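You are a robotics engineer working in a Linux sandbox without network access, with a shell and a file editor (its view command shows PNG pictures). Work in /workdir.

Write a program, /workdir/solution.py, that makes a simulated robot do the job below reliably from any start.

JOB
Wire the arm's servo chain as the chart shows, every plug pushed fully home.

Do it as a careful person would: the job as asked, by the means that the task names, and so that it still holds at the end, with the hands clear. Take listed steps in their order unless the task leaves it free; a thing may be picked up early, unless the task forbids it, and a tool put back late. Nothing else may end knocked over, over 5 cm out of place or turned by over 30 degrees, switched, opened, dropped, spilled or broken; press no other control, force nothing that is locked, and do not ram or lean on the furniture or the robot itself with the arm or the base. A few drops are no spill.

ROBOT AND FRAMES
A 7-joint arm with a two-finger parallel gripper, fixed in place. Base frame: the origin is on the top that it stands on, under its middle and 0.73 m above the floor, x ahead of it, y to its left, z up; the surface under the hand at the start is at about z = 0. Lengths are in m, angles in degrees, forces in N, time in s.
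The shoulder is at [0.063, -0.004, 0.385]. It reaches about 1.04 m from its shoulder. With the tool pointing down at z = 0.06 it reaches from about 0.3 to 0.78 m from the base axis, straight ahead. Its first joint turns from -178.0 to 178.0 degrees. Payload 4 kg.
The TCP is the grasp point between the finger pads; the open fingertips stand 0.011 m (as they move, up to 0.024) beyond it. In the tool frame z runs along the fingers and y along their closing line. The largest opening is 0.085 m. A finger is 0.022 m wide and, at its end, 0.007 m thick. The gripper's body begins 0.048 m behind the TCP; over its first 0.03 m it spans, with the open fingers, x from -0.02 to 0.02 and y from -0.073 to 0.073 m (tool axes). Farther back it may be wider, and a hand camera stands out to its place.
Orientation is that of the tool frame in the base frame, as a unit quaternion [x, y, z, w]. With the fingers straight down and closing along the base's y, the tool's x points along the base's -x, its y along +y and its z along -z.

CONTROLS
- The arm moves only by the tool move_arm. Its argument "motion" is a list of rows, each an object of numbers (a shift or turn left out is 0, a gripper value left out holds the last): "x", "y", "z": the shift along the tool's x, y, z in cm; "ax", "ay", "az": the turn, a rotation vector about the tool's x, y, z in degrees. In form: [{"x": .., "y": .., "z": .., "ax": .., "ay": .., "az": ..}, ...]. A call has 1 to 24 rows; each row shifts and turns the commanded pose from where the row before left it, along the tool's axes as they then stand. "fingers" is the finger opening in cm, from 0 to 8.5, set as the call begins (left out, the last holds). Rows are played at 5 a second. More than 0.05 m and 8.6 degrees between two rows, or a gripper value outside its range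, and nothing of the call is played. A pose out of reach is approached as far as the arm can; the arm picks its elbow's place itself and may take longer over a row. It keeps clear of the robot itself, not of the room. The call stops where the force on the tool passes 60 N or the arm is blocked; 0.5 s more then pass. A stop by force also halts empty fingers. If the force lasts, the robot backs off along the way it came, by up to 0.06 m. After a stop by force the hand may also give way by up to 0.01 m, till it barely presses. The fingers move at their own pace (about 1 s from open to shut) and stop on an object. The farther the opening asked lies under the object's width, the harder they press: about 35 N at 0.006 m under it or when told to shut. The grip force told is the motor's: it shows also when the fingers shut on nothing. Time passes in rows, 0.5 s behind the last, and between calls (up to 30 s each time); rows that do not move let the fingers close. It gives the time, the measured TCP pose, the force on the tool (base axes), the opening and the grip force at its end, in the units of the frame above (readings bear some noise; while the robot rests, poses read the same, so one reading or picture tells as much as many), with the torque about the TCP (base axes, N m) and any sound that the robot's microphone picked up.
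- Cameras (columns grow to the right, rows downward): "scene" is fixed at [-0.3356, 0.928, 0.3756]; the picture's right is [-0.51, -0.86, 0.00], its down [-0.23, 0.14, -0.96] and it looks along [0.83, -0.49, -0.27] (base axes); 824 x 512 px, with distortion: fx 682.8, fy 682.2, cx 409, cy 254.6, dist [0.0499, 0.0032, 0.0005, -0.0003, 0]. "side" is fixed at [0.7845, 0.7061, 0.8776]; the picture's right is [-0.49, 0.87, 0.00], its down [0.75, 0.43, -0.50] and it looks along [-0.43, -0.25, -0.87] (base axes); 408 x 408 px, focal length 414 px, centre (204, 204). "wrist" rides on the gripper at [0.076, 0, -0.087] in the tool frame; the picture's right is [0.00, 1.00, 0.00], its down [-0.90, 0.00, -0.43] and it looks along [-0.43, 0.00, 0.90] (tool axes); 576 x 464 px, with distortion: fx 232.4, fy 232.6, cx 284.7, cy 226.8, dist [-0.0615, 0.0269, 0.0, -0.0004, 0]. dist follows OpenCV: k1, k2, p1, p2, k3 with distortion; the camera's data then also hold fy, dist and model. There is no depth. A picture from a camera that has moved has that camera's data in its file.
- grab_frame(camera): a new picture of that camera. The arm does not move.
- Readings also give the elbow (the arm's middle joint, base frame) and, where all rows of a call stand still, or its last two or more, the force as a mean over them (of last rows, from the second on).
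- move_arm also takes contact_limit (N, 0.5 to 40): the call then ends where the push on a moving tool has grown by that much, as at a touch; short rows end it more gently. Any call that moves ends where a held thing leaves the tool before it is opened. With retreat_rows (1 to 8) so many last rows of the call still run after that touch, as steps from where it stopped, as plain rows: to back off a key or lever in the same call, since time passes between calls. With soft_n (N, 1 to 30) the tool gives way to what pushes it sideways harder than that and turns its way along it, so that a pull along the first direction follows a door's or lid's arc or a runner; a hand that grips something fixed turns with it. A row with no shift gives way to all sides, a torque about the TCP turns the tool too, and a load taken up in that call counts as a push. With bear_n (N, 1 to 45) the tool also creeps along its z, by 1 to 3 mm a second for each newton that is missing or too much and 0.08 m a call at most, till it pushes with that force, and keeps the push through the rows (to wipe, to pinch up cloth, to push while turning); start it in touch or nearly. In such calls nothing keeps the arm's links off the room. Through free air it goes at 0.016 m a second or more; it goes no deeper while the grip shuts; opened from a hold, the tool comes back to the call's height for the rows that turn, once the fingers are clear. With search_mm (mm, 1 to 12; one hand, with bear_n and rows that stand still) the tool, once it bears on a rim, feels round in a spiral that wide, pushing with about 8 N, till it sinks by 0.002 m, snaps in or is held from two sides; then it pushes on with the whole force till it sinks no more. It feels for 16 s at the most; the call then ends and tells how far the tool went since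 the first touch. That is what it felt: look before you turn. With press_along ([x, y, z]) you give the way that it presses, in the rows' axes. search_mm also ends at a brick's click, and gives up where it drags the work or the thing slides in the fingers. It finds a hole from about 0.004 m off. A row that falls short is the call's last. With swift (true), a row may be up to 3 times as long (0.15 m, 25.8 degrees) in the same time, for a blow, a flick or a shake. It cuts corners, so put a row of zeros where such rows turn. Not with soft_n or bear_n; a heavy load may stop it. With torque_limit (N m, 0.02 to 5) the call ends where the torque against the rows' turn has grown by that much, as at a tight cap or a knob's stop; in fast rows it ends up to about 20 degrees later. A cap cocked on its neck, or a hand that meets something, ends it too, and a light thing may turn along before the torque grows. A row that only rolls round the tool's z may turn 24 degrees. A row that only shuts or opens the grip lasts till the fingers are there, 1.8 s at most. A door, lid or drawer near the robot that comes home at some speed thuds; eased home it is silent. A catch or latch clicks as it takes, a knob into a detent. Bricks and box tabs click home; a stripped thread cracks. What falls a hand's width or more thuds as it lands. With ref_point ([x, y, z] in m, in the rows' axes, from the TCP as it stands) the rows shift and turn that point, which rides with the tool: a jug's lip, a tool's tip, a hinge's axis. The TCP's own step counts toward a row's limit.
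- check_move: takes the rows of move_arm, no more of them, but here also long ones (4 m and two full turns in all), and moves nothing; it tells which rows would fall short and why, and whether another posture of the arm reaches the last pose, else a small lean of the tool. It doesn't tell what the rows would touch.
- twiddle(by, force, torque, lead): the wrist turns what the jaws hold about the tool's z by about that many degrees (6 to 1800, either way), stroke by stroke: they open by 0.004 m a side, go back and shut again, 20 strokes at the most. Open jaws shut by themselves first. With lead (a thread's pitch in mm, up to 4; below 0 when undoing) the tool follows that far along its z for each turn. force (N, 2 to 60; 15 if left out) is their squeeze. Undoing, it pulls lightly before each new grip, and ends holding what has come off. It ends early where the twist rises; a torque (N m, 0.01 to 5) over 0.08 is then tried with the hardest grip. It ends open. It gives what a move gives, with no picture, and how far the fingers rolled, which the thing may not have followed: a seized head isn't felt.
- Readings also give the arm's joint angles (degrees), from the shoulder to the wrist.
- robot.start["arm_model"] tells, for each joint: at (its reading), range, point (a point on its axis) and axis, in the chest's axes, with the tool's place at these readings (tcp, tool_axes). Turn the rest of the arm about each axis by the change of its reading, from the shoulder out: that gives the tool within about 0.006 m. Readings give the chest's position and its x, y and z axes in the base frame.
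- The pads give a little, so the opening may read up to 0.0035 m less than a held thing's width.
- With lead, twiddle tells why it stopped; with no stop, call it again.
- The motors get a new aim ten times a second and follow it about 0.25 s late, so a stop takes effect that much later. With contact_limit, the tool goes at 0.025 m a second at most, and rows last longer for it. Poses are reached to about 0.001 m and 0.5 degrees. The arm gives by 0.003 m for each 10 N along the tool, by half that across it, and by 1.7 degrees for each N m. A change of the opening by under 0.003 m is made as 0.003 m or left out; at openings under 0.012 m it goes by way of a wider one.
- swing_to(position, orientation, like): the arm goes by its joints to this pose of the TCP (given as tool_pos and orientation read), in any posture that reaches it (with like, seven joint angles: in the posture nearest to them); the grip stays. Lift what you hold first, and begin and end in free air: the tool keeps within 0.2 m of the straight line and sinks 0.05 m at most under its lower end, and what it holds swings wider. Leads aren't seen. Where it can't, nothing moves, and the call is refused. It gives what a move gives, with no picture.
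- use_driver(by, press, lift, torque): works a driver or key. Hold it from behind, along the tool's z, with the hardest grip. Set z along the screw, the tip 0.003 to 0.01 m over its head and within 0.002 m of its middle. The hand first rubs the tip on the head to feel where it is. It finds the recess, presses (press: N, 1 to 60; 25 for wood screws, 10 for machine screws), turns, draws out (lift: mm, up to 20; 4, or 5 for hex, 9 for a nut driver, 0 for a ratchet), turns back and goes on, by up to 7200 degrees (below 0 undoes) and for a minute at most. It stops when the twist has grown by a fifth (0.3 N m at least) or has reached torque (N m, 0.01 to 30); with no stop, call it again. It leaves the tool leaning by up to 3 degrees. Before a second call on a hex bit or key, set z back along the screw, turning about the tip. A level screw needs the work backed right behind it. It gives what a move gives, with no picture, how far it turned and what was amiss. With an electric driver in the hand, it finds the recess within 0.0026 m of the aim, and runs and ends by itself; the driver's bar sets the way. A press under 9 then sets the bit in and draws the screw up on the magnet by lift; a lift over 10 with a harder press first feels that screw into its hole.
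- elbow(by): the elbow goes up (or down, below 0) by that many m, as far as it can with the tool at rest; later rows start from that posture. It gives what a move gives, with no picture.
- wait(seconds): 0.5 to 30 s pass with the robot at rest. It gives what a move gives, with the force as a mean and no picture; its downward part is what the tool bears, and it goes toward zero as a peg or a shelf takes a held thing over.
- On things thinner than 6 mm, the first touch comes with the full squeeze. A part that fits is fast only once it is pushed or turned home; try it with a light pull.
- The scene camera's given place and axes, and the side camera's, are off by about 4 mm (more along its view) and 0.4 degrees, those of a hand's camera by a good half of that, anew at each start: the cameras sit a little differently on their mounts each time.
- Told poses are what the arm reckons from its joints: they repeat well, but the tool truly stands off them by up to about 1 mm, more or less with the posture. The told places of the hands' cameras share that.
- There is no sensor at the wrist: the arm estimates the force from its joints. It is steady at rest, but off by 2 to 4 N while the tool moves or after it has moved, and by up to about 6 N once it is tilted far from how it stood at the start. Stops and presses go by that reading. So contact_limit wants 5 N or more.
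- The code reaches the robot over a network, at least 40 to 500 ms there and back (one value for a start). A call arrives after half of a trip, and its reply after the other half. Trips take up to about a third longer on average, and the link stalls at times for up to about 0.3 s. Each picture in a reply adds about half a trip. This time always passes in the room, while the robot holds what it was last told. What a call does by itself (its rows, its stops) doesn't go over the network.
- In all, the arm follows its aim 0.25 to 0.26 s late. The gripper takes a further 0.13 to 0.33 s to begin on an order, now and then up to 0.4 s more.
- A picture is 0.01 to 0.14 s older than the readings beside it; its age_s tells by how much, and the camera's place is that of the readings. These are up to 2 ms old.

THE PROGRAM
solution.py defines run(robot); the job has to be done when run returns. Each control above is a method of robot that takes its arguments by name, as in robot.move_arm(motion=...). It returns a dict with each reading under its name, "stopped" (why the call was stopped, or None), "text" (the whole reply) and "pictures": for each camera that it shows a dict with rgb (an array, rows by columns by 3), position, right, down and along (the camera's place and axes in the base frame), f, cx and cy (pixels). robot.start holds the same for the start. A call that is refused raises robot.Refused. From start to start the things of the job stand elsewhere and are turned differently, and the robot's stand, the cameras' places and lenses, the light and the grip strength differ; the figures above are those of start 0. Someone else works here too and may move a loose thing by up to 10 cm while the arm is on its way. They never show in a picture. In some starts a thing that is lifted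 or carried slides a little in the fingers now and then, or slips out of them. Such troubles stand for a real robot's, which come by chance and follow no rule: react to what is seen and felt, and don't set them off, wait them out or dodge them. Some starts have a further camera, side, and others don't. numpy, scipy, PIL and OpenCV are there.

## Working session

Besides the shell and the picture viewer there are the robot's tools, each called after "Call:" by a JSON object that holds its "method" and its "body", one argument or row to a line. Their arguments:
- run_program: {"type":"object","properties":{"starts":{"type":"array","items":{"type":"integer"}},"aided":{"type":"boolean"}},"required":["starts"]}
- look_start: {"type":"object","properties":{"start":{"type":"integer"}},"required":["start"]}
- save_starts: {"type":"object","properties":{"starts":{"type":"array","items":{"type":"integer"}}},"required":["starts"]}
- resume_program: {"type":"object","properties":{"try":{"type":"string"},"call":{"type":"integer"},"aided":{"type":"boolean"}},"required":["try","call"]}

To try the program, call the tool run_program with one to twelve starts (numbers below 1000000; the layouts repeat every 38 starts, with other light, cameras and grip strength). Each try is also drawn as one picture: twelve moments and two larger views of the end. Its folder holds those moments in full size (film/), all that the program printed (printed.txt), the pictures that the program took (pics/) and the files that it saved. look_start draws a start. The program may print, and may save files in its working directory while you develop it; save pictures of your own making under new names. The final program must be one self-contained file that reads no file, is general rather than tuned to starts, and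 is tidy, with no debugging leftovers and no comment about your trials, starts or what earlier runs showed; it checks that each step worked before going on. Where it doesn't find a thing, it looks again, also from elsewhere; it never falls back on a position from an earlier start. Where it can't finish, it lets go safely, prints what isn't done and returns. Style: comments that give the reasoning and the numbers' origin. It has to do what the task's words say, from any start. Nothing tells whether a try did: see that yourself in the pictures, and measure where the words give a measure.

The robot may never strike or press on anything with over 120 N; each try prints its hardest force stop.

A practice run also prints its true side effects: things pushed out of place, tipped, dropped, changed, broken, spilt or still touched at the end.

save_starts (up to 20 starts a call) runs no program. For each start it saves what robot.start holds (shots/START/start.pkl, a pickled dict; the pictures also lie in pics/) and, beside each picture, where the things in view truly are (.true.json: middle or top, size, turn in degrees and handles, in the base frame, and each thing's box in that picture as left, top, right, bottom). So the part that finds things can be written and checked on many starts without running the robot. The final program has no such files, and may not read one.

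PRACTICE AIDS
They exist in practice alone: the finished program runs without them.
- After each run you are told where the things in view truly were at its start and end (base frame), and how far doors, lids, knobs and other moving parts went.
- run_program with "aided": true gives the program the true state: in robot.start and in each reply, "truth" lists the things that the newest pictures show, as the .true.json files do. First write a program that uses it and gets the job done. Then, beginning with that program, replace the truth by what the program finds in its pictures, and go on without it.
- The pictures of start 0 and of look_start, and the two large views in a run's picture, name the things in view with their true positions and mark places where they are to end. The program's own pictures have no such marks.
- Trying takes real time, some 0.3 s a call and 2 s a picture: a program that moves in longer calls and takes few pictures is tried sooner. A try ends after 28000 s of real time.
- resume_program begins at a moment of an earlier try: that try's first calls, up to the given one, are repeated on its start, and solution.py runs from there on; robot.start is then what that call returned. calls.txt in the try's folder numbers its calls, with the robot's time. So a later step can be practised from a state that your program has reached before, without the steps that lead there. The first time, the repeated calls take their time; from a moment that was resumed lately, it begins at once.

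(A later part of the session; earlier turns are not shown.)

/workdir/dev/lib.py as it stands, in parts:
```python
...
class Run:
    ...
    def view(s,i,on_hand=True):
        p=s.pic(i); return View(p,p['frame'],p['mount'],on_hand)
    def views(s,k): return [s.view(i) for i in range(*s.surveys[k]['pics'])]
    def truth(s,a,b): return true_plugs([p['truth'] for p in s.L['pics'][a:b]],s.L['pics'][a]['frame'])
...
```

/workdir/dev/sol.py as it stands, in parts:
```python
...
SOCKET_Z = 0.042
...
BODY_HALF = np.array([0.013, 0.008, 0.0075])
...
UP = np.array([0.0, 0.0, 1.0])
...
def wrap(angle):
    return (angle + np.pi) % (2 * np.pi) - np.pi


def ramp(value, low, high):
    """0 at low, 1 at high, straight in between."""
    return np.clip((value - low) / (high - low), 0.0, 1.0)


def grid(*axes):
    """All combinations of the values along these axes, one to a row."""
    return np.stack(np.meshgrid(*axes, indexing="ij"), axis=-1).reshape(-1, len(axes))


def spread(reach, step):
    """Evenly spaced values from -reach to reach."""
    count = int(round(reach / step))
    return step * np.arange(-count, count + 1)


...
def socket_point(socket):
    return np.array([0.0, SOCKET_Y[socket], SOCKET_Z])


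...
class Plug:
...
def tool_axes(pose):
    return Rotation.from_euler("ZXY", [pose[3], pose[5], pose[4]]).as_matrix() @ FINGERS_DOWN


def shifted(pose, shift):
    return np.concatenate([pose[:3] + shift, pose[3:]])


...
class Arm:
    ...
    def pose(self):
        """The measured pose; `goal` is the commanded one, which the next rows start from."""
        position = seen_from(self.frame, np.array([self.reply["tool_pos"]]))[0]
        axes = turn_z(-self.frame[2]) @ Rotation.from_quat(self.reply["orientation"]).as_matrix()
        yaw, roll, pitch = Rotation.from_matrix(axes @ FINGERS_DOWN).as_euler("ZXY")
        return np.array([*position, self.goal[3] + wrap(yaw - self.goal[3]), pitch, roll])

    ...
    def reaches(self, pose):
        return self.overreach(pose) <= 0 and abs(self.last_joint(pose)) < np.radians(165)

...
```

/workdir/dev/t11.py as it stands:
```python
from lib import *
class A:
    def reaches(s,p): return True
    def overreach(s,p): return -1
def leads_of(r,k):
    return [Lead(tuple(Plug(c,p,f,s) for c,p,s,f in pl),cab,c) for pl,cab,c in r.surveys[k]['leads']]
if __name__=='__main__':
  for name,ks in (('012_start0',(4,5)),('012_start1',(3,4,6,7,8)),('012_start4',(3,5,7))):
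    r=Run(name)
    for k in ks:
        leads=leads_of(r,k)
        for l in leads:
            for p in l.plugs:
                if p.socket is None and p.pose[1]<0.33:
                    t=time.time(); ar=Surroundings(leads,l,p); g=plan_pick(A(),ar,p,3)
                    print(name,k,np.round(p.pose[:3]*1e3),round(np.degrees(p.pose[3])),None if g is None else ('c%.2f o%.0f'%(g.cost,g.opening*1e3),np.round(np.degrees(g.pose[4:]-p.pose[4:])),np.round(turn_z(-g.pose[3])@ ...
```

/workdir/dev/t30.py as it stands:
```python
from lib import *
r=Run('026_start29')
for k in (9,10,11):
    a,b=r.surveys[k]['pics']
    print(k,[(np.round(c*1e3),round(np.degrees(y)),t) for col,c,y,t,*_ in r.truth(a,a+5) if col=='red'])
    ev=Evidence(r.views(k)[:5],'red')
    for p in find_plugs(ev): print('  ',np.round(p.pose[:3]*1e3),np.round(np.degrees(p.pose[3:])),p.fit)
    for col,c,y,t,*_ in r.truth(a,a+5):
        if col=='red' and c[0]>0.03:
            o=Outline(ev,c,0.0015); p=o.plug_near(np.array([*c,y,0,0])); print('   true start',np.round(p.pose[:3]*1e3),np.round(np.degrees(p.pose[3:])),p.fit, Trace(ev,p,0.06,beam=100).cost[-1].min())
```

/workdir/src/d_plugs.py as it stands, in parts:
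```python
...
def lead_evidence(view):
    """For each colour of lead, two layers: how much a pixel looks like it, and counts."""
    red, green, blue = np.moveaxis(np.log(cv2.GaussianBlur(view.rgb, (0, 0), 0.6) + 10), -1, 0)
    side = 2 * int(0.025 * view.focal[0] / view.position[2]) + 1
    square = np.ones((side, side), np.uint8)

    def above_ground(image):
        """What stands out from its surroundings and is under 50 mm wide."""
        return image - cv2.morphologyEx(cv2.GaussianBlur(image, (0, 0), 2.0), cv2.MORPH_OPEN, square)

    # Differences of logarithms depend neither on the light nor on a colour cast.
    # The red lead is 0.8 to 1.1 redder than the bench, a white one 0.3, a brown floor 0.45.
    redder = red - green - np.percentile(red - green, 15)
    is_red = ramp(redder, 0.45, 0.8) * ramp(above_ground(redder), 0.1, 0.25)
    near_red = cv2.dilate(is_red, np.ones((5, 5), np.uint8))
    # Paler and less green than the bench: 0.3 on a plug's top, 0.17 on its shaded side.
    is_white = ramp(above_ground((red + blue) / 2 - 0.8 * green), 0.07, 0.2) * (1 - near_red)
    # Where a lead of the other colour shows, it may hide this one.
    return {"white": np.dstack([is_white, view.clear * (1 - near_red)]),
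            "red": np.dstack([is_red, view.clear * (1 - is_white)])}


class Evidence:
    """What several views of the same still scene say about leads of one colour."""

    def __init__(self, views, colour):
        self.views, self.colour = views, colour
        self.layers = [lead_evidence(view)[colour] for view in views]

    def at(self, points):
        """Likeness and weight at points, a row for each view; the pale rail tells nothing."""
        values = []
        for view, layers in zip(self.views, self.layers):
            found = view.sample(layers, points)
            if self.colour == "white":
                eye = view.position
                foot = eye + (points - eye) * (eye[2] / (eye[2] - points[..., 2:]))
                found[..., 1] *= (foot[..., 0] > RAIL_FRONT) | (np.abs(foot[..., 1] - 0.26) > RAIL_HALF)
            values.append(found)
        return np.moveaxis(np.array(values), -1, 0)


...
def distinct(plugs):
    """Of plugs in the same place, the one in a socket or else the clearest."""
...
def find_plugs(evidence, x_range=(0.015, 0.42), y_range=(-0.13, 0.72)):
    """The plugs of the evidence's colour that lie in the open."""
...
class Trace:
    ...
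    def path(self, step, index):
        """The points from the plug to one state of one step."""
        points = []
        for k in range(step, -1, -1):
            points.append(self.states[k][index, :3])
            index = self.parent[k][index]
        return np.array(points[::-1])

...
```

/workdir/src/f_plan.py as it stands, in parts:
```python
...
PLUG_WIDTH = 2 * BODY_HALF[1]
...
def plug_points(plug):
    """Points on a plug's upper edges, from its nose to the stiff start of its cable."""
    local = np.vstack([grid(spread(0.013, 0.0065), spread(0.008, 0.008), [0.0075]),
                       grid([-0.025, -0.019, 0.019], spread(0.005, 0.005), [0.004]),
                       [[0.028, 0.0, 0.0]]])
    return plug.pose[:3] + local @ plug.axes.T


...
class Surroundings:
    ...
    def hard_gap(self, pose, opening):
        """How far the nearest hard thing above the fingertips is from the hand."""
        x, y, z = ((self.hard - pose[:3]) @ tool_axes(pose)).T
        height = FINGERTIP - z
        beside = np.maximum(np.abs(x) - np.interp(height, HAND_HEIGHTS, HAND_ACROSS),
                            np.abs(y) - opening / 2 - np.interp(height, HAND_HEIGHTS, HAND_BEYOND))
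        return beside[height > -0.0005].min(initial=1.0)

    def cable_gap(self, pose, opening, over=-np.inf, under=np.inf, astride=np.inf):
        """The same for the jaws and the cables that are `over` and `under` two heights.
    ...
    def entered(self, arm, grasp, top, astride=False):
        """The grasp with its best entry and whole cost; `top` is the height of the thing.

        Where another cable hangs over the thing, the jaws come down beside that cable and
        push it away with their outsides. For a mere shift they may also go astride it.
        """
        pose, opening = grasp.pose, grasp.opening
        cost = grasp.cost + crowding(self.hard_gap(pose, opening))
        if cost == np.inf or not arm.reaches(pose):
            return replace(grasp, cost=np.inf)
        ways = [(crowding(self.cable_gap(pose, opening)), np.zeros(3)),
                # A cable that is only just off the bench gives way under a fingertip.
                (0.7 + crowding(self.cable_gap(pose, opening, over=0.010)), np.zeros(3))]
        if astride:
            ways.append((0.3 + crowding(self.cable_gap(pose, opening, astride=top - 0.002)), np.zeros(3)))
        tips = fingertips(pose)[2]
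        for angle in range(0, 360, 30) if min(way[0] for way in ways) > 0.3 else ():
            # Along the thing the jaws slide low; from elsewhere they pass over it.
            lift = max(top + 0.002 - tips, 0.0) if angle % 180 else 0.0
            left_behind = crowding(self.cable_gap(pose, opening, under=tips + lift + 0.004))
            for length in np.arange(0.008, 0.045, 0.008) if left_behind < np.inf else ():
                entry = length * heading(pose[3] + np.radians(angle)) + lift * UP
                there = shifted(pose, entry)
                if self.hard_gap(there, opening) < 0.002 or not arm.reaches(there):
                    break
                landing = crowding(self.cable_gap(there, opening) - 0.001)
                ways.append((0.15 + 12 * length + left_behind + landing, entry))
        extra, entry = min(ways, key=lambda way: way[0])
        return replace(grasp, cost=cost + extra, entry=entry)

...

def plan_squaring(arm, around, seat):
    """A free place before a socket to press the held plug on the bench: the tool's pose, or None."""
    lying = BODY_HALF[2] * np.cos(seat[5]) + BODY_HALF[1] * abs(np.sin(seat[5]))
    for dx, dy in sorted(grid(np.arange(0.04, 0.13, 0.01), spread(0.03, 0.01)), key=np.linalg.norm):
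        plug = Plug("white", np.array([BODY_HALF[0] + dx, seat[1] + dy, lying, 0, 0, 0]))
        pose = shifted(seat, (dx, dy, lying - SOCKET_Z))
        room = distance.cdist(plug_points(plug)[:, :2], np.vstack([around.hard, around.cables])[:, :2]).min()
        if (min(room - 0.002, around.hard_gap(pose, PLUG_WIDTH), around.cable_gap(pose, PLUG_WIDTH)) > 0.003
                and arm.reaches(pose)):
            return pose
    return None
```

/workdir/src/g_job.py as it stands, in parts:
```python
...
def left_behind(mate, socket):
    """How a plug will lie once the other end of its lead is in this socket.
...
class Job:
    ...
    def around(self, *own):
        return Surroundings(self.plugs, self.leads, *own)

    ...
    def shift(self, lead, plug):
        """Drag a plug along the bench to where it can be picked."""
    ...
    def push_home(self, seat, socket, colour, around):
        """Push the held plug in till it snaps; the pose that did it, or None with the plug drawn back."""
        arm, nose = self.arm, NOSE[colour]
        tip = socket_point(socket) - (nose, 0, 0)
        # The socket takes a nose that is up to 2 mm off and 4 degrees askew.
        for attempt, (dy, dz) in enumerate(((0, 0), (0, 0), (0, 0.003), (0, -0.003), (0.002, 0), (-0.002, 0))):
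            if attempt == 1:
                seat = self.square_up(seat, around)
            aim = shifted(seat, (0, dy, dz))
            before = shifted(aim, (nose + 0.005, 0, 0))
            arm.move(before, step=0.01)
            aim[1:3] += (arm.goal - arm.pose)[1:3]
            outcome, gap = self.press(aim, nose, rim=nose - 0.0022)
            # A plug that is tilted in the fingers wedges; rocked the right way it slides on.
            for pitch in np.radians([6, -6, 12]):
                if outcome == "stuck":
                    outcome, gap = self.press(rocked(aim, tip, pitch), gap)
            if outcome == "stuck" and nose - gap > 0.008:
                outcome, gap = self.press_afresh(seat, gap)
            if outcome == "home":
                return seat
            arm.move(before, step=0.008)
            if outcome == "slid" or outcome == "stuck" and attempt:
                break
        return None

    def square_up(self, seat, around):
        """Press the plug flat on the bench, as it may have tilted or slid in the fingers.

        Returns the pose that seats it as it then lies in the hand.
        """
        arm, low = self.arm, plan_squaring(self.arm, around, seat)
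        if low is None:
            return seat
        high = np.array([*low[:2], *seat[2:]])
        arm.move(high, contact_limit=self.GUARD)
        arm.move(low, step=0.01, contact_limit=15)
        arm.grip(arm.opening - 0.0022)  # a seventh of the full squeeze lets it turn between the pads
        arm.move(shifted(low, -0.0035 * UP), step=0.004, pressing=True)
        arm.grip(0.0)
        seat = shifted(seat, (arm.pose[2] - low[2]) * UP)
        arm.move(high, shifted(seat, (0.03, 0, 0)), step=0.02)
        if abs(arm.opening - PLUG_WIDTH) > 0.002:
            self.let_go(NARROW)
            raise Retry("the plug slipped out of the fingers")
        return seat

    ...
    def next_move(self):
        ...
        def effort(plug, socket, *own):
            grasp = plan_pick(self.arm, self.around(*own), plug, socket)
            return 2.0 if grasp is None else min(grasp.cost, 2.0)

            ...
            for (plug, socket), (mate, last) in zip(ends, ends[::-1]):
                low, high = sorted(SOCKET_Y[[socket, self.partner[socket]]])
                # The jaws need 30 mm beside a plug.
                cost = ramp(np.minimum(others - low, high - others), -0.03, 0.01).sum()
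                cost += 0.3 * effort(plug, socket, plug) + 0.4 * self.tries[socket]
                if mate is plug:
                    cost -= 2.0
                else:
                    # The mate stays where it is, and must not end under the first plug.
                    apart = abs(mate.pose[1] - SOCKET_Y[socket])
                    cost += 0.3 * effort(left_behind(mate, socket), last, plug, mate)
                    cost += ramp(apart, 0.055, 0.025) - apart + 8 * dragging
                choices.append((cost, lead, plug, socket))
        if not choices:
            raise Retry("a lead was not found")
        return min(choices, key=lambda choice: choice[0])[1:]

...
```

```bash
cd /workdir; python - <<'EOF'
p='src/d_plugs.py'; s=open(p).read()
old=s[s.index("    # Paler and less green than the bench"):s.index("class Evidence")]
new='''    # Paler and less green than the bench: 0.3 on a plug's top, 0.17 on its shaded side.
    pale = ramp(above_ground((red + blue) / 2 - 0.8 * green), 0.07, 0.2)
    is_white = pale * (1 - near_red)
    # Where a lead of the other colour shows, it may hide this one. The blurred edge of a
    # red plug is pale too, but only a white cable across it is brighter in blue.
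    over_red = np.maximum(is_white, pale * (1 - is_red) * ramp(above_ground(blue), 0.3, 0.5))
    return {"white": np.dstack([is_white, view.clear * (1 - near_red)]),
            "red": np.dstack([is_red, view.clear * (1 - over_red)])}


'''
s=s.replace(old,new)
open(p,'w').write(s)
EOF
cd dev; python t30.py; cat > t32.py <<'EOF'
from lib import *
from t11 import leads_of
# regression: red plugs against the truth
E=[]
for d in sorted(glob.glob('/workdir/runs/02[236]_start*')):
    name=os.path.basename(d); r=Run(name)
    for k in (0,6):
        if k>=len(r.surveys): continue
        a,b=r.surveys[k]['pics']
        ev=Evidence(r.views(k)[:5],'red'); pl=distinct(find_plugs(ev))
        old=[p for l in leads_of(r,k) for p in l.plugs if p.colour=='red']
        for col,c,y,t,*_ in r.truth(a,a+5):
            if col=='red' and c[0]>0.03:
                row=[]
                for ps in (old,pl):
                    p=min(ps,key=lambda p:np.linalg.norm(p.pose[:3]-c),default=None)
                    row+=[99,99,0] if p is None else [np.linalg.norm(p.pose[:3]-c)*1e3,abs(np.degrees(wrap(p.pose[3]-y))),p.fit]
                E.append(row)
                if row[3]>3 or row[4]>6: print(name,k,np.round(row,2))
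E=np.array(E); print(len(E),np.round(np.median(E,0),2),np.round(np.percentile(E,95,0),2))
EOF
python t32.py
```

```text
9 [(array([182.,  23.,   8.]), 49, 90), (array([ 94., 175.,   8.]), -3, 87)]
   [183.  23.   8.] [49.  0.  0.] 0.9448728
   [ 93. 175.   8.] [-2.  0.  0.] 0.8742356
   true start [182.  23.   8.] [48.  0.  0.] 0.94343925 0.8543983148671607
   true start [ 93. 175.   8.] [-3.  0.  0.] 0.8821798 0.8632964702013417
10 [(array([14.,  0., 43.]), 0, 88), (array([106., 196.,   8.]), -54, 87)]
   [13.  0. 43.] [-5.  1. 24.] 0.925647
   [106. 194.   8.] [-54.   0.   0.] 0.8839544
   true start [106. 194.   8.] [-55.   0.   0.] 0.8809523 1.1539362382571727
11 [(array([14.,  0., 43.]), 0, 88), (array([106., 196.,   8.]), -54, 87)]
   [13.  0. 43.] [-9.  3. 25.] 0.9233999
   [106. 194.   8.] [-54.   0.   0.] 0.8922635
   true start [106. 194.   8.] [-54.   0.   0.] 0.8759896 1.3889351796786817
114 [1.09 0.87 0.94 1.11 1.1  0.94] [1.89 1.98 0.95 2.01 2.09 0.95]
```

```bash
cd /workdir; for f in runs/0{1[4-9],2[0-9]}_start*/trace.txt; do grep -v '   mv' $f | awk -v n=$(dirname $f | cut -d/ -f2) '/ next /{if(s!=""&&has)print n, s; s="";has=0} /survey/{next} {sub(/^ *[0-9.]+ +/,""); if($0!~/^close|^pre#|AGAIN|stuck-|^re/) s=s" ;"$0; if($0~/take .* e-?[0-9]/)has=1} END{if(has)print n,s}' | cut -c1-190; done | sed 's/next //; s/take //' | head -70
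```

```text
014_start0  ;6<-(73 291 8|-33)  ;p0 r0 o32 c0.6 w15.8 e0,32,12 ;got#58 [-8 1 21 y0 t90] ;home
014_start0  ;8<-(78 372 8|42)  ;p0 r0 o32 c0.6 w15.8 e40,0,0 ;got#134 [-7 -0 20 y-0 t90] ;home
014_start1  ;3<-(83 280 8|-51)  ;p6 r-15 o32 c2.1 w16.8 e40,-0,0 ;got#89 [-8 -1 26 y-1 t89] ;!stop2 ;!stop4 ;plug_in RETRY the cable was caught pics 87 90
014_start1  ;3<-(126 189 8|20)  ;p0 r0 o26 c0.8 w15.9 e-40,0,0 ;got#120 [-6 -0 21 y-0 t90] ;home
015_start2  ;4<-(102 420 8|-44) ;p0 r0 o32 c0.3 w15.1 e0,16,12 ;got#209 [-5 0 20 y-141 t90] ;blocked ;blocked ;blocked ;blocked ;blocked ;blocked ;plug_in RETRY the plug did not si
015_start3  ;7<-(55 411 8|-45) ;p6 r0 o32 c0.4 w16.0 e4,-7,12 ;got#101 [-9 -0 21 y0 t90] ;home
015_start5  ;2<-(46 176 10|27) ;p0 r0 o13 c0.9 w3.2 e-8,-14,10 ;got#76 [-39 1 21 y2 t90] ;shifted to (77.1 177.0 190.1|27 0 0)
017_start11  ;5<-(70 175 8|6) ;ERR (0, 0) ;p0 r0 o32 c0.3 w16.0 e-8,-14,12 ;home
021_start10  ;5<-(150 234 8|-32) ;ERR (25, 0) ;p25 r0 o32 c0.5 w15.9 e32,0,0 ;stuck ;!stop3 ;SQ1.4 ;sq#75 [-5 0 22 y0 t82] ;stuck ;home ;afreshed
022_start20  ;2<-(84 104 8|56) ;p0 r0 o32 c0.3 w15.9 e16,-0,0 ;home
022_start22  ;5<-(108 190 8|-26) ;p0 r0 o32 c0.3 w16.0 e16,0,0 ;home
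022_start8  ;7<-(73 450 8|-35) ;p0 r0 o32 c0.4 w16.0 e8,14,12 ;stuck ;SQ-0.7 ;sq#70 [-4 0 20 y-0 t87] ;stuck ;home ;afreshed
022_start8  ;5<-(105 199 8|-11) ;p0 r0 o32 c0.6 w16.0 e40,0,0 ;home
023_start18  ;4<-(56 337 8|-9) ;p6 r0 o32 c0.6 w16.0 e16,28,12 ;home
023_start25  ;4<-(79 347 8|17) ;p0 r0 o32 c0.3 w15.9 e14,8,12 ;home
023_start26  ;5<-(66 183 8|10) ;p0 r0 o32 c0.3 w16.0 e-0,-16,12 ;home
023_start26  ;4<-(96 340 8|16) ;p0 r0 o32 c0.4 w16.0 e21,12,12 ;home
023_start29  ;1<-(107 207 8|-64) ;p0 r0 o32 c0.5 w15.9 e-24,0,0 ;!stop3 ;plug_in RETRY the cable was caught pics 91 93
023_start30  ;4<-(65 357 8|-24) ;p6 r0 o32 c0.4 w16.0 e8,14,12 ;home
023_start32  ;5<-(153 227 8|-23) ;p0 r0 o32 c0.4 w16.0 e24,0,0 ;home
023_start34  ;8<-(85 415 8|-52) ;p0 r0 o32 c0.6 w16.1 e-40,0,0 ;stuck ;SQ-0.4 ;sq#93 [10 -0 18 y-1 t74] ;stuck ;press_afresh RETRY the plug fell out of the socket pics 94 94 ;plug_
023_start36  ;4<-(88 346 10|-42) ;p0 r0 o32 c0.3 w16.0 e0,16,12 ;stuck ;SQ-1.4 ;sq#30 [-6 0 20 y-0 t89] ;home
026_start29  ;1<-(112 176 8|-10) ;p0 r0 o32 c0.8 w15.9 e40,-0,0 ;!stop5 ;plug_in RETRY the plug slipped out of the fingers pics 75 77
026_start32  ;5<-(153 228 8|-26) ;p0 r0 o32 c0.5 w16.0 e24,0,0 ;home
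026_start6  ;5<-(99 183 8|-17) ;p0 r0 o32 c0.3 w15.9 e4,-7,12 ;home
026_start8  ;7<-(71 446 8|-33) ;p0 r0 o26 c0.5 w16.0 e0,16,12 ;stuck2 ;home
026_start8  ;5<-(105 198 8|-11) ;p0 r0 o32 c0.7 w16.0 e40,-0,0 ;!stop2 ;plug_in RETRY the cable was caught pics 75 77
026_start8  ;5<-(116 216 8|-56) ;p0 r0 o32 c0.4 w16.0 e16,0,0 ;home ;take p0 r0 o26 c0.2 w16.0 ;take p0 r0 o26 c0.2 w16.0 ;stuck0 ;take p0 r0 o26 c0.2 w16.0 ;stuck0 ;take p0 r0 o26
```

```bash
cd /workdir; python - <<'EOF'
p='src/f_plan.py'; s=open(p).read()
s=s.replace('''            for length in np.arange(0.008, 0.045, 0.008) if left_behind < np.inf else ():
''','''            # A cable pushed far that way winds round the plug when that is lifted.
            longest = 0.04 if lift or astride else 0.016 if angle else 0.024
            for length in np.arange(0.008, longest + 0.001, 0.008) if left_behind < np.inf else ():
''')
old=s[s.index("def plan_squaring"):]
new='''def plan_squaring(arm, around, seat, socket):
    """A free place before a socket to press the held plug on the bench: the tool's pose, or None."""
    home = socket_point(socket) + (BODY_HALF[0], 0, 0)
    in_hand = (home - seat[:3]) @ tool_axes(seat)
    for dx, dy in sorted(grid(np.arange(0.04, 0.13, 0.01), spread(0.08, 0.01)), key=np.linalg.norm):
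        plug = Plug("white", np.array([home[0] + dx, home[1] + dy, BODY_HALF[2], 0, 0, 0]))
        pose = plug.pose + (0, 0, 0, 0, seat[4], 0)
        pose = shifted(pose, -tool_axes(pose) @ in_hand)
        room = distance.cdist(plug_points(plug)[:, :2], np.vstack([around.hard, around.cables])[:, :2]).min()
        if (min(room - 0.002, around.hard_gap(pose, PLUG_WIDTH), around.cable_gap(pose, PLUG_WIDTH)) > 0.003
                and arm.reaches(pose)):
            return pose
    return None
'''
s=s.replace(old,new)
open(p,'w').write(s)
p='src/g_job.py'; s=open(p).read()
s=s.replace("seat = self.square_up(seat, around)","seat = self.square_up(seat, socket, around)")
s=s.replace("def square_up(self, seat, around):","def square_up(self, seat, socket, around):")
s=s.replace("plan_squaring(self.arm, around, seat)","plan_squaring(self.arm, around, seat, socket)")
s=s.replace('''        high = np.array([*low[:2], *seat[2:]])
''','''        high = shifted(low, (SOCKET_Z + 0.004 - BODY_HALF[2]) * UP)
''')
s=s.replace('''        seat = shifted(seat, (arm.pose[2] - low[2]) * UP)
''','''        seat = shifted(seat, (arm.pose[2] - low[2]) * tool_axes(seat) @ tool_axes(low)[2])
''')
s=s.replace("cost += 0.3 * effort(left_behind(mate, socket), last, plug, mate)","cost += 0.6 * effort(left_behind(mate, socket), last, plug, mate)")
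s=s.replace("- apart + 8 * dragging","- apart + 12 * dragging")
s=s.replace("# The mate stays where it is, and must not end under the first plug.","# The mate must not end under the first plug, and once tethered it is hard to shift.")
open(p,'w').write(s)
EOF
sh mk.sh; ls runs/026_start29 | head -20; ls runs/026_start29/film | head -20; cat dev/ev.py; cat tr.sh
```

```text
calls.txt
film
film.png
log.pkl
pics
printed.txt
solution.py
trace.txt
00_0s.png
01_51s.png
02_89s.png
03_126s.png
04_187s.png
05_295s.png
06_419s.png
07_579s.png
08_807s.png
09_954s.png
10_1116s.png
11_1293s.png
# end state of aided runs from the truth in the last survey
from lib import *
for n in sys.argv[1:]:
    r=Run(n); e=r.surveys[-1]; T=r.truth(*e['pics']); o=[]
    for s in range(10):
        t=[p for p in T if p[1][0]<0.03 and abs(p[1][1]-SOCKET_Y[s])<0.012 and p[1][2]>0.03]
        o.append('%.0f'%(t[0][1][0]*1e3-13)+('' if abs(t[0][2])<0.05 and abs(t[0][3]-90)<3 else '(y%.0f t%.0f)'%(np.degrees(t[0][2]),t[0][3])) if t else '--')
    print(n,'%ds'%r.L['pics'][-1]['clock'],len(r.surveys),'surveys |',' '.join(o),'|',open(r.d+'/printed.txt').read().strip().splitlines()[-1][:100])
# only the steps that were not plain
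for r in "$@"; do echo "== $r"; grep -v -e survey -e '   mv' -e ' close' /workdir/runs/$r/trace.txt | cut -c8-100 | sed 's/take p-\?0 r-\?0 o32 c-\?0.0/take/; s/plug_in RETRY.*//; s/ pics.*//' | tr '\n' ';' | sed -E 's/ take( p-?[0-9]+ r-?[0-9]+ o26 c[01].[0-9])? w1[56].[0-9]; stuck-?[01]; AGAIN[0-9] g[0-9.]+;//g' | sed 's/next /\n/g' | sed 's/ y-\?[012] t\(8[89]\|9[0-4]\)\]/]/g' | grep -v -E '^[0-9]+<-[^;]*; take( p-?[0-9]+ r-?0 o[0-9]+ c0.[0-4])? w1[56].[0-9];( pre#[0-9]+ \[-?[0-9] -?[01] (19|2[0123])\];)? home;$' | cut -c1-330; done
```

Call:
{"method": "run_program", "body": {
  "starts": [66,67,53,54,70,69,46,72]
}}

```text
start 66: the program ran to its end; ended at 911 s after 427 calls; force stops 0; side effects: none; picture: runs/027_start66/film.png
truly, at the start (base frame, m): power lead middle [0.886, -0.06, 0.003]; power plug middle [0.857, -0.162, 0.008], turned 151.0 degrees; power plug middle [0.815, -0.139, 0.008], turned 151.0 degrees; bus lead middle [0.796, 0.028, 0.003]; bus plug middle [0.746, -0.067, 0.008], turned 139.0 degrees; bus plug middle [0.709, -0.036, 0.008], turned 139.0 degrees; bus lead middle [0.721, 0.137, 0.003]; bus plug middle [0.708, 0.031, 0.008], turned 160.0 degrees; bus plug middle [0.663, 0.047, 0.008], turned 160.0 degrees; bus lead middle [0.61, 0.236, 0.003]; bus plug middle [0.594, 0.129, 0.008], turned 159.0 degrees; bus plug middle [0.549, 0.147, 0.008], turned 159.0 degrees; bus lead middle [0.601, 0.337, 0.003]; bus plug middle [0.545, 0.245, 0.008], turned 136.0 degrees; bus plug middle [0.511, 0.278, 0.008], turned 136.0 degrees; ballast slug middle [0.325, 0.375, 0.015], turned 45.0 degrees
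truly, at the end (base frame, m): power lead middle [0.833, -0.088, 0.024]; power plug middle [0.794, -0.189, 0.043], turned 135.0 degrees; power plug middle [0.731, -0.127, 0.042], turned 135.0 degrees; bus lead middle [0.71, 0.025, 0.026]; bus plug middle [0.706, -0.104, 0.042], turned 135.0 degrees; bus plug middle [0.581, 0.02, 0.042], turned 135.0 degrees; bus lead middle [0.675, 0.066, 0.022]; bus plug middle [0.654, -0.052, 0.042], turned 135.0 degrees; bus plug middle [0.557, 0.044, 0.042], turned 135.0 degrees; bus lead middle [0.637, 0.099, 0.024]; bus plug middle [0.63, -0.028, 0.042], turned 135.0 degrees; bus plug middle [0.509, 0.092, 0.042], turned 135.0 degrees; bus lead middle [0.534, 0.213, 0.023]; bus plug middle [0.485, 0.116, 0.042], turned 135.0 degrees; bus plug middle [0.437, 0.164, 0.042], turned 135.0 degrees; wiring chart middle [0.481, -0.186, 0.133], turned 132.0 degrees
The chain is wired, all plugs home.

start 67: the program ran to its end; ended at 893 s after 426 calls; force stops 0; side effects: none; picture: runs/027_start67/film.png
truly, at the start (base frame, m): power lead middle [0.537, 0.701, 0.003]; power plug middle [0.571, 0.603, 0.008], turned 180.0 degrees; power plug middle [0.522, 0.595, 0.008], turned -172.0 degrees; bus lead middle [0.526, 0.61, 0.003]; bus plug middle [0.521, 0.503, 0.008], turned 164.0 degrees; bus plug middle [0.475, 0.516, 0.008], turned 165.0 degrees; bus lead middle [0.312, 0.599, 0.003]; bus plug middle [0.339, 0.506, 0.008], turned -160.0 degrees; bus plug middle [0.294, 0.489, 0.008], turned -160.0 degrees; bus lead middle [0.269, 0.664, 0.003]; bus plug middle [0.256, 0.557, 0.008], turned 160.0 degrees; bus plug middle [0.211, 0.573, 0.008], turned 160.0 degrees; bus lead middle [0.164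, 0.565, 0.003]; bus plug middle [0.199, 0.463, 0.008], turned -174.0 degrees; bus plug middle [0.151, 0.459, 0.008], turned -174.0 degrees; wiring chart middle [0.415, 0.226, 0.133], turned 173.0 degrees
truly, at the end (base frame, m): power lead middle [0.551, 0.527, 0.022]; power plug middle [0.595, 0.427, 0.042], turned -180.0 degrees; power plug middle [0.507, 0.427, 0.042], turned 180.0 degrees; bus lead middle [0.385, 0.52, 0.025]; bus plug middle [0.473, 0.425, 0.042], turned -180.0 degrees; bus plug middle [0.297, 0.425, 0.042], turned 180.0 degrees; bus lead middle [0.345, 0.521, 0.022]; bus plug middle [0.399, 0.425, 0.042], turned -180.0 degrees; bus plug middle [0.263, 0.425, 0.042], turned -180.0 degrees; bus lead middle [0.28, 0.52, 0.023]; bus plug middle [0.365, 0.425, 0.042], turned -180.0 degrees; bus plug middle [0.195, 0.425, 0.042], turned -180.0 degrees; bus lead middle [0.127, 0.528, 0.022]; bus plug middle [0.161, 0.425, 0.042], turned -180.0 degrees; bus plug middle [0.093, 0.425, 0.042], turned -180.0 degrees; wiring chart middle [0.415, 0.226, 0.133], turned 173.0 degrees
The chain is wired, all plugs home.

start 53: the program ran to its end; ended at 939 s after 449 calls; force stops 0; side effects: none; picture: runs/027_start53/film.png
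truly, at the start (base frame, m): power lead middle [0.603, -0.619, 0.003]; power plug middle [0.515, -0.67, 0.008], turned 104.0 degrees; power plug middle [0.495, -0.627, 0.008], turned 103.0 degrees; bus lead middle [0.603, -0.586, 0.006]; bus plug middle [0.5, -0.543, 0.008], turned 55.0 degrees; bus plug middle [0.534, -0.511, 0.008], turned 63.0 degrees; bus lead middle [0.615, -0.473, 0.003]; bus plug middle [0.51, -0.452, 0.008], turned 66.0 degrees; bus plug middle [0.529, -0.408, 0.008], turned 66.0 degrees; bus lead middle [0.654, -0.295, 0.003]; bus plug middle [0.549, -0.317, 0.008], turned 89.0 degrees; bus plug middle [0.55, -0.269, 0.008], turned 89.0 degrees; bus lead middle [0.58, -0.239, 0.003]; bus plug middle [0.471, -0.251, 0.008], turned 76.0 degrees; bus plug middle [0.482, -0.204, 0.008], turned 76.0 degrees; wiring chart middle [0.198, -0.415, 0.133], turned 80.0 degrees
truly, at the end (base frame, m): power lead middle [0.527, -0.654, 0.023]; power plug middle [0.427, -0.695, 0.042], turned 90.0 degrees; power plug middle [0.428, -0.608, 0.042], turned 88.0 degrees; bus lead middle [0.521, -0.486, 0.025]; bus plug middle [0.425, -0.573, 0.042], turned 90.0 degrees; bus plug middle [0.426, -0.398, 0.042], turned 88.0 degrees; bus lead middle [0.524, -0.431, 0.022]; bus plug middle [0.426, -0.499, 0.042], turned 89.0 degrees; bus plug middle [0.425, -0.363, 0.042], turned 90.0 degrees; bus lead middle [0.521, -0.381, 0.024]; bus plug middle [0.425, -0.465, 0.042], turned 90.0 degrees; bus plug middle [0.426, -0.296, 0.042], turned 89.0 degrees; bus lead middle [0.527, -0.216, 0.023]; bus plug middle [0.425, -0.261, 0.042], turned 90.0 degrees; bus plug middle [0.425, -0.193, 0.042], turned 90.0 degrees; target cube middle [0.381, -0.89, 0.016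], turned 105.0 degrees
The chain is wired, all plugs home.

start 54: the program ran to its end; ended at 874 s after 422 calls; force stops 0; side effects: none; picture: runs/027_start54/film.png
truly, at the start (base frame, m): power lead middle [0.869, -0.054, 0.003]; power plug middle [0.847, -0.158, 0.008], turned 155.0 degrees; power plug middle [0.804, -0.137, 0.008], turned 154.0 degrees; bus lead middle [0.86, 0.029, 0.004]; bus plug middle [0.774, -0.037, 0.008], turned 116.0 degrees; bus plug middle [0.762, -0.007, 0.008], turned 123.0 degrees; bus lead middle [0.792, 0.104, 0.003]; bus plug middle [0.696, 0.055, 0.008], turned 104.0 degrees; bus plug middle [0.684, 0.102, 0.008], turned 104.0 degrees; bus lead middle [0.631, 0.238, 0.003]; bus plug middle [0.6, 0.135, 0.008], turned 150.0 degrees; bus plug middle [0.558, 0.159, 0.008], turned 150.0 degrees; bus lead middle [0.542, 0.363, 0.003]; bus plug middle [0.507, 0.261, 0.008], turned 148.0 degrees; bus plug middle [0.466, 0.287, 0.008], turned 148.0 degrees; wiring chart middle [0.437, -0.171, 0.133], turned 139.0 degrees
truly, at the end (base frame, m): power lead middle [0.834, -0.088, 0.023]; power plug middle [0.794, -0.189, 0.043], turned 135.0 degrees; power plug middle [0.732, -0.127, 0.042], turned 134.0 degrees; bus lead middle [0.711, 0.025, 0.025]; bus plug middle [0.706, -0.104, 0.042], turned 135.0 degrees; bus plug middle [0.582, 0.02, 0.042], turned 134.0 degrees; bus lead middle [0.675, 0.066, 0.022]; bus plug middle [0.654, -0.052, 0.042], turned 135.0 degrees; bus plug middle [0.558, 0.044, 0.042], turned 135.0 degrees; bus lead middle [0.638, 0.099, 0.024]; bus plug middle [0.63, -0.028, 0.042], turned 135.0 degrees; bus plug middle [0.51, 0.092, 0.042], turned 135.0 degrees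; bus lead middle [0.534, 0.212, 0.023]; bus plug middle [0.486, 0.116, 0.042], turned 135.0 degrees; bus plug middle [0.437, 0.164, 0.042], turned 135.0 degrees; target cube middle [0.899, -0.36, 0.016], turned 150.0 degrees
The chain is wired, all plugs home.

start 70: the program ran to its end; ended at 965 s after 448 calls; force stops 0; side effects: none; picture: runs/027_start70/film.png
truly, at the start (base frame, m): power lead middle [0.943, -0.063, 0.003]; power plug middle [0.87, -0.14, 0.008], turned 124.0 degrees; power plug middle [0.843, -0.1, 0.008], turned 124.0 degrees; bus lead middle [0.848, 0.084, 0.003]; bus plug middle [0.765, 0.016, 0.008], turned 116.0 degrees; bus plug middle [0.744, 0.059, 0.008], turned 116.0 degrees; bus lead middle [0.749, 0.106, 0.003]; bus plug middle [0.657, 0.05, 0.008], turned 109.0 degrees; bus plug middle [0.642, 0.095, 0.008], turned 109.0 degrees; bus lead middle [0.619, 0.235, 0.003]; bus plug middle [0.56, 0.145, 0.008], turned 134.0 degrees; bus plug middle [0.527, 0.18, 0.008], turned 134.0 degrees; bus lead middle [0.638, 0.335, 0.003]; bus plug middle [0.563, 0.258, 0.008], turned 123.0 degrees; bus plug middle [0.537, 0.298, 0.008], turned 123.0 degrees; ballast slug middle [0.325, 0.375, 0.015], turned 45.0 degrees
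truly, at the end (base frame, m): power lead middle [0.833, -0.088, 0.023]; power plug middle [0.794, -0.189, 0.042], turned 135.0 degrees; power plug middle [0.731, -0.127, 0.042], turned 135.0 degrees; bus lead middle [0.711, 0.025, 0.024]; bus plug middle [0.706, -0.104, 0.042], turned 135.0 degrees; bus plug middle [0.582, 0.02, 0.042], turned 134.0 degrees; bus lead middle [0.675, 0.066, 0.022]; bus plug middle [0.654, -0.052, 0.042], turned 135.0 degrees; bus plug middle [0.558, 0.044, 0.042], turned 135.0 degrees; bus lead middle [0.638, 0.099, 0.025]; bus plug middle [0.63, -0.028, 0.042], turned 135.0 degrees; bus plug middle [0.51, 0.092, 0.042], turned 135.0 degrees; bus lead middle [0.534, 0.212, 0.023]; bus plug middle [0.486, 0.116, 0.042], turned 135.0 degrees; bus plug middle [0.437, 0.164, 0.042], turned 135.0 degrees; target cube middle [0.899, -0.36, 0.016], turned 150.0 degrees
The chain is wired, all plugs home.

start 69: the program ran to its end; ended at 963 s after 429 calls; force stops 0; side effects: none; picture: runs/027_start69/film.png
truly, at the start (base frame, m): power lead middle [0.618, 0.088, 0.002]; power plug middle [0.532, 0.028, 0.008], turned 112.0 degrees; power plug middle [0.514, 0.072, 0.008], turned 112.0 degrees; bus lead middle [0.518, 0.128, 0.003]; bus plug middle [0.423, 0.086, 0.008], turned 100.0 degrees; bus plug middle [0.407, 0.132, 0.008], turned 96.0 degrees; bus lead middle [0.533, 0.191, 0.004]; bus plug middle [0.429, 0.205, 0.008], turned 70.0 degrees; bus plug middle [0.438, 0.239, 0.008], turned 75.0 degrees; bus lead middle [0.548, 0.338, 0.003]; bus plug middle [0.441, 0.352, 0.008], turned 69.0 degrees; bus plug middle [0.458, 0.397, 0.008], turned 69.0 degrees; bus lead middle [0.549, 0.507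, 0.003]; bus plug middle [0.448, 0.471, 0.008], turned 97.0 degrees; bus plug middle [0.442, 0.519, 0.008], turned 97.0 degrees; wiring chart middle [0.129, 0.394, 0.133], turned 93.0 degrees
truly, at the end (base frame, m): power lead middle [0.427, 0.045, 0.022]; power plug middle [0.327, 0.005, 0.042], turned 90.0 degrees; power plug middle [0.327, 0.093, 0.042], turned 90.0 degrees; bus lead middle [0.42, 0.215, 0.025]; bus plug middle [0.325, 0.127, 0.042], turned 90.0 degrees; bus plug middle [0.326, 0.303, 0.042], turned 90.0 degrees; bus lead middle [0.424, 0.269, 0.022]; bus plug middle [0.325, 0.201, 0.042], turned 90.0 degrees; bus plug middle [0.325, 0.337, 0.042], turned 90.0 degrees; bus lead middle [0.42, 0.32, 0.022]; bus plug middle [0.325, 0.235, 0.042], turned 90.0 degrees; bus plug middle [0.325, 0.405, 0.042], turned 90.0 degrees; bus lead middle [0.428, 0.472, 0.022]; bus plug middle [0.325, 0.439, 0.042], turned 90.0 degrees; bus plug middle [0.325, 0.507, 0.042], turned 90.0 degrees; target cube middle [0.281, -0.19, 0.016], turned 105.0 degrees
The chain is wired, all plugs home.

start 46: the program ran to its end; ended at 815 s after 426 calls; force stops 0; side effects: none; picture: runs/027_start46/film.png
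truly, at the start (base frame, m): power lead middle [0.576, 0.021, 0.003]; power plug middle [0.472, 0.007, 0.008], turned 85.0 degrees; power plug middle [0.476, 0.054, 0.008], turned 85.0 degrees; bus lead middle [0.616, 0.16, 0.003]; bus plug middle [0.509, 0.157, 0.008], turned 79.0 degrees; bus plug middle [0.518, 0.204, 0.008], turned 79.0 degrees; bus lead middle [0.608, 0.241, 0.003]; bus plug middle [0.502, 0.262, 0.008], turned 66.0 degrees; bus plug middle [0.522, 0.305, 0.008], turned 66.0 degrees; bus lead middle [0.58, 0.438, 0.004]; bus plug middle [0.502, 0.364, 0.008], turned 120.0 degrees; bus plug middle [0.478, 0.405, 0.008], turned 120.0 degrees; bus lead middle [0.634, 0.488, 0.003]; bus plug middle [0.531, 0.46, 0.008], turned 92.0 degrees; bus plug middle [0.529, 0.508, 0.008], turned 92.0 degrees; wiring chart middle [0.243, 0.184, 0.133], turned 93.0 degrees
truly, at the end (base frame, m): power lead middle [0.527, 0.049, 0.022]; power plug middle [0.427, 0.005, 0.042], turned 90.0 degrees; power plug middle [0.427, 0.093, 0.042], turned 90.0 degrees; bus lead middle [0.52, 0.215, 0.025]; bus plug middle [0.425, 0.127, 0.042], turned 90.0 degrees; bus plug middle [0.425, 0.303, 0.042], turned 90.0 degrees; bus lead middle [0.524, 0.27, 0.022]; bus plug middle [0.425, 0.201, 0.042], turned 90.0 degrees; bus plug middle [0.425, 0.337, 0.042], turned 90.0 degrees; bus lead middle [0.521, 0.319, 0.024]; bus plug middle [0.425, 0.235, 0.042], turned 90.0 degrees; bus plug middle [0.426, 0.405, 0.042], turned 90.0 degrees; bus lead middle [0.527, 0.471, 0.022]; bus plug middle [0.425, 0.439, 0.042], turned 90.0 degrees; bus plug middle [0.425, 0.507, 0.042], turned 90.0 degrees; wiring chart middle [0.243, 0.184, 0.133], turned 93.0 degrees
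The chain is wired, all plugs home.

start 72: the program ran to its end; ended at 884 s after 474 calls; force stops 0; side effects: none; picture: runs/027_start72/film.png
truly, at the start (base frame, m): power lead middle [0.646, -0.036, 0.003]; power plug middle [0.545, -0.008, 0.008], turned 61.0 degrees; power plug middle [0.568, 0.035, 0.008], turned 61.0 degrees; bus lead middle [0.634, 0.195, 0.003]; bus plug middle [0.552, 0.125, 0.008], turned 118.0 degrees; bus plug middle [0.53, 0.168, 0.008], turned 118.0 degrees; bus lead middle [0.574, 0.3, 0.003]; bus plug middle [0.468, 0.281, 0.008], turned 87.0 degrees; bus plug middle [0.471, 0.329, 0.008], turned 87.0 degrees; bus lead middle [0.574, 0.467, 0.004]; bus plug middle [0.484, 0.404, 0.008], turned 112.0 degrees; bus plug middle [0.47, 0.45, 0.008], turned 113.0 degrees; bus lead middle [0.622, 0.535, 0.004]; bus plug middle [0.522, 0.516, 0.008], turned 82.0 degrees; bus plug middle [0.514, 0.552, 0.008], turned 96.0 degrees; target cube middle [0.557, -0.19, 0.016], turned 87.0 degrees
truly, at the end (base frame, m): power lead middle [0.527, 0.048, 0.022]; power plug middle [0.427, 0.005, 0.042], turned 90.0 degrees; power plug middle [0.427, 0.093, 0.042], turned 89.0 degrees; bus lead middle [0.52, 0.215, 0.024]; bus plug middle [0.425, 0.127, 0.042], turned 90.0 degrees; bus plug middle [0.426, 0.303, 0.042], turned 89.0 degrees; bus lead middle [0.524, 0.269, 0.022]; bus plug middle [0.426, 0.201, 0.042], turned 90.0 degrees; bus plug middle [0.425, 0.337, 0.042], turned 90.0 degrees; bus lead middle [0.521, 0.319, 0.025]; bus plug middle [0.425, 0.235, 0.042], turned 90.0 degrees; bus plug middle [0.426, 0.405, 0.042], turned 89.0 degrees; bus lead middle [0.528, 0.472, 0.023]; bus plug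 middle [0.426, 0.439, 0.042], turned 90.0 degrees; bus plug middle [0.425, 0.507, 0.042], turned 90.0 degrees; target cube middle [0.381, -0.19, 0.016], turned 105.0 degrees
Looking again: the fingers did not close on the lead alone.
The chain is wired, all plugs home.
```

```bash
cd /workdir; sh tr.sh $(ls runs | grep ^027_) | grep -v -E '^[0-9]+<-[^;]*; take( p-?[0-9]+ r-?0 o[0-9]+ c0.[0-4])? w1[56].[0-9]; home;$'; for r in runs/027_*; do grep survey $r/trace.txt | tail -1 | sed 's/.*gaps//'; done
```

```text
== 027_start46

8<-(118 456 8|2); take p0 r0 o32 c0.7 w16.1; home;
7<-(76 448 8|-37); take p0 r0 o26 c0.5 w16.1 e8,14,12; stuck5; home;
5<-(105 199 8|-11); take p6 r0 o26 c1.0 w16.1 e24,0,0; home;
2<-(89 157 8|47); take w16.1; home; take p0 r0 o26 c0.1 w16.1; stuck2; AGAIN4 g2.0; take p0 r0 o26 c0.1 w16.1; stuck2; AGAIN8 g2.0;
== 027_start53

0<-(101 25 8|14); take p-15 r-15 o32 c0.9 w16.7; shifted to (61.6 58.4 180.7|14 -15 -15);
1<-(81 69 8|15); take p0 r-8 o32 c0.4 w16.5; home;
0<-(67 7 8|26); take p0 r-15 o26 c2.3 w15.9; stuck3; home; take p0 r-6 o26 c0.2 w16.5; stuck3; AGAIN1 g2.0; take p0 r0 o26 c0.2 w15.9; stuck2; AGAIN2 g2.0;
== 027_start54

1<-(57 30 8|20); take p0 r-8 o32 c0.4 w16.9; home;
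0<-(72 -15 8|35); take p6 r-15 o26 c1.7 w17.7; home;
== 027_start66

1<-(64 21 8|18); take p0 r-8 o32 c0.4 w16.7; home;
0<-(76 -24 8|38); take p6 r-15 o26 c1.7 w17.3; stuck4; home;
== 027_start67

0<-(183 24 8|43); take p0 r-15 o26 c1.2 w17.5; home;
1<-(115 184 8|-61); take p0 r0 o26 c1.3 w15.8; stuck3; home;
== 027_start69

2<-(99 93 8|63); take p0 r0 o32 c0.3 w16.0 e8,0,0; home; take p0 r0 o26 c0.1 w16.0; stuck2; AGAIN8 g2.0;
== 027_start70

5<-(153 227 8|-25); take p0 r0 o32 c0.4 w15.9 e24,0,0; home;
1<-(112 27 8|-10); take p-6 r-15 o32 c1.9 w17.5; stuck3; home;
0<-(88 -23 8|45); take p15 r-15 o32 c0.9 w16.7; shifted to (97.5 46.4 180.5|45 15 -15);
0<-(67 30 8|36); take p6 r-8 o32 c0.5 w16.7; home;
== 027_start72

8<-(108 512 8|-8); take p0 r0 o26 c0.1 w16.0; stuck3; home;
7<-(64 457 8|-31); !stop2;
7<-(67 458 8|-38); take p0 r0 o26 c0.4 w16.0 e-4,7,12; stuck4; stuck2; stuck2; stuck1; home; afreshed;
 1:1.0/0.91 0:0.0/0.90 8:2.0/0.86 9:0.0/0.93 3:0.0/0.85 6:0.0/0.86 4:0.0/0.90 7:2.0/0.91 5:0.0/0.90 2:2.0/0.92
 6:0.0/0.89 3:0.5/0.84 9:0.0/0.90 8:0.0/0.90 4:0.5/0.90 7:0.5/0.88 5:0.5/0.90 2:2.0/0.91 1:2.0/0.92 0:0.5/0.90
 6:0.0/0.91 3:0.0/0.88 4:0.0/0.92 7:0.0/0.92 8:0.0/0.91 9:0.0/0.89 5:0.0/0.92 2:0.0/0.92 1:0.5/0.91 0:0.0/0.92
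 6:0.0/0.90 3:0.0/0.83 4:0.0/0.92 7:0.0/0.94 8:0.0/0.93 9:0.0/0.89 5:0.0/0.91 2:0.0/0.94 1:0.5/0.93 0:0.0/0.91
 9:0.0/0.92 8:2.0/0.92 3:0.0/0.78 6:0.0/0.88 4:0.0/0.86 7:0.0/0.93 5:0.0/0.91 2:0.0/0.92 0:0.0/0.91 1:1.0/0.92
 8:0.0/0.89 9:0.0/0.85 4:0.0/0.91 7:0.0/0.93 0:0.5/0.92 1:1.0/0.92 6:0.0/0.88 3:0.5/0.88 5:0.0/0.92 2:0.5/0.92
 3:0.0/0.83 6:0.0/0.89 5:0.0/0.90 2:0.0/0.92 4:0.0/0.91 7:0.0/0.90 8:0.0/0.89 9:0.0/0.87 1:0.5/0.93 0:0.0/0.89
 1:0.5/0.90 0:0.0/0.90 3:0.5/0.87 6:0.5/0.91 5:0.5/0.90 2:0.5/0.93 8:0.5/0.92 9:0.5/0.91 4:0.5/0.92 7:0.5/0.92
```

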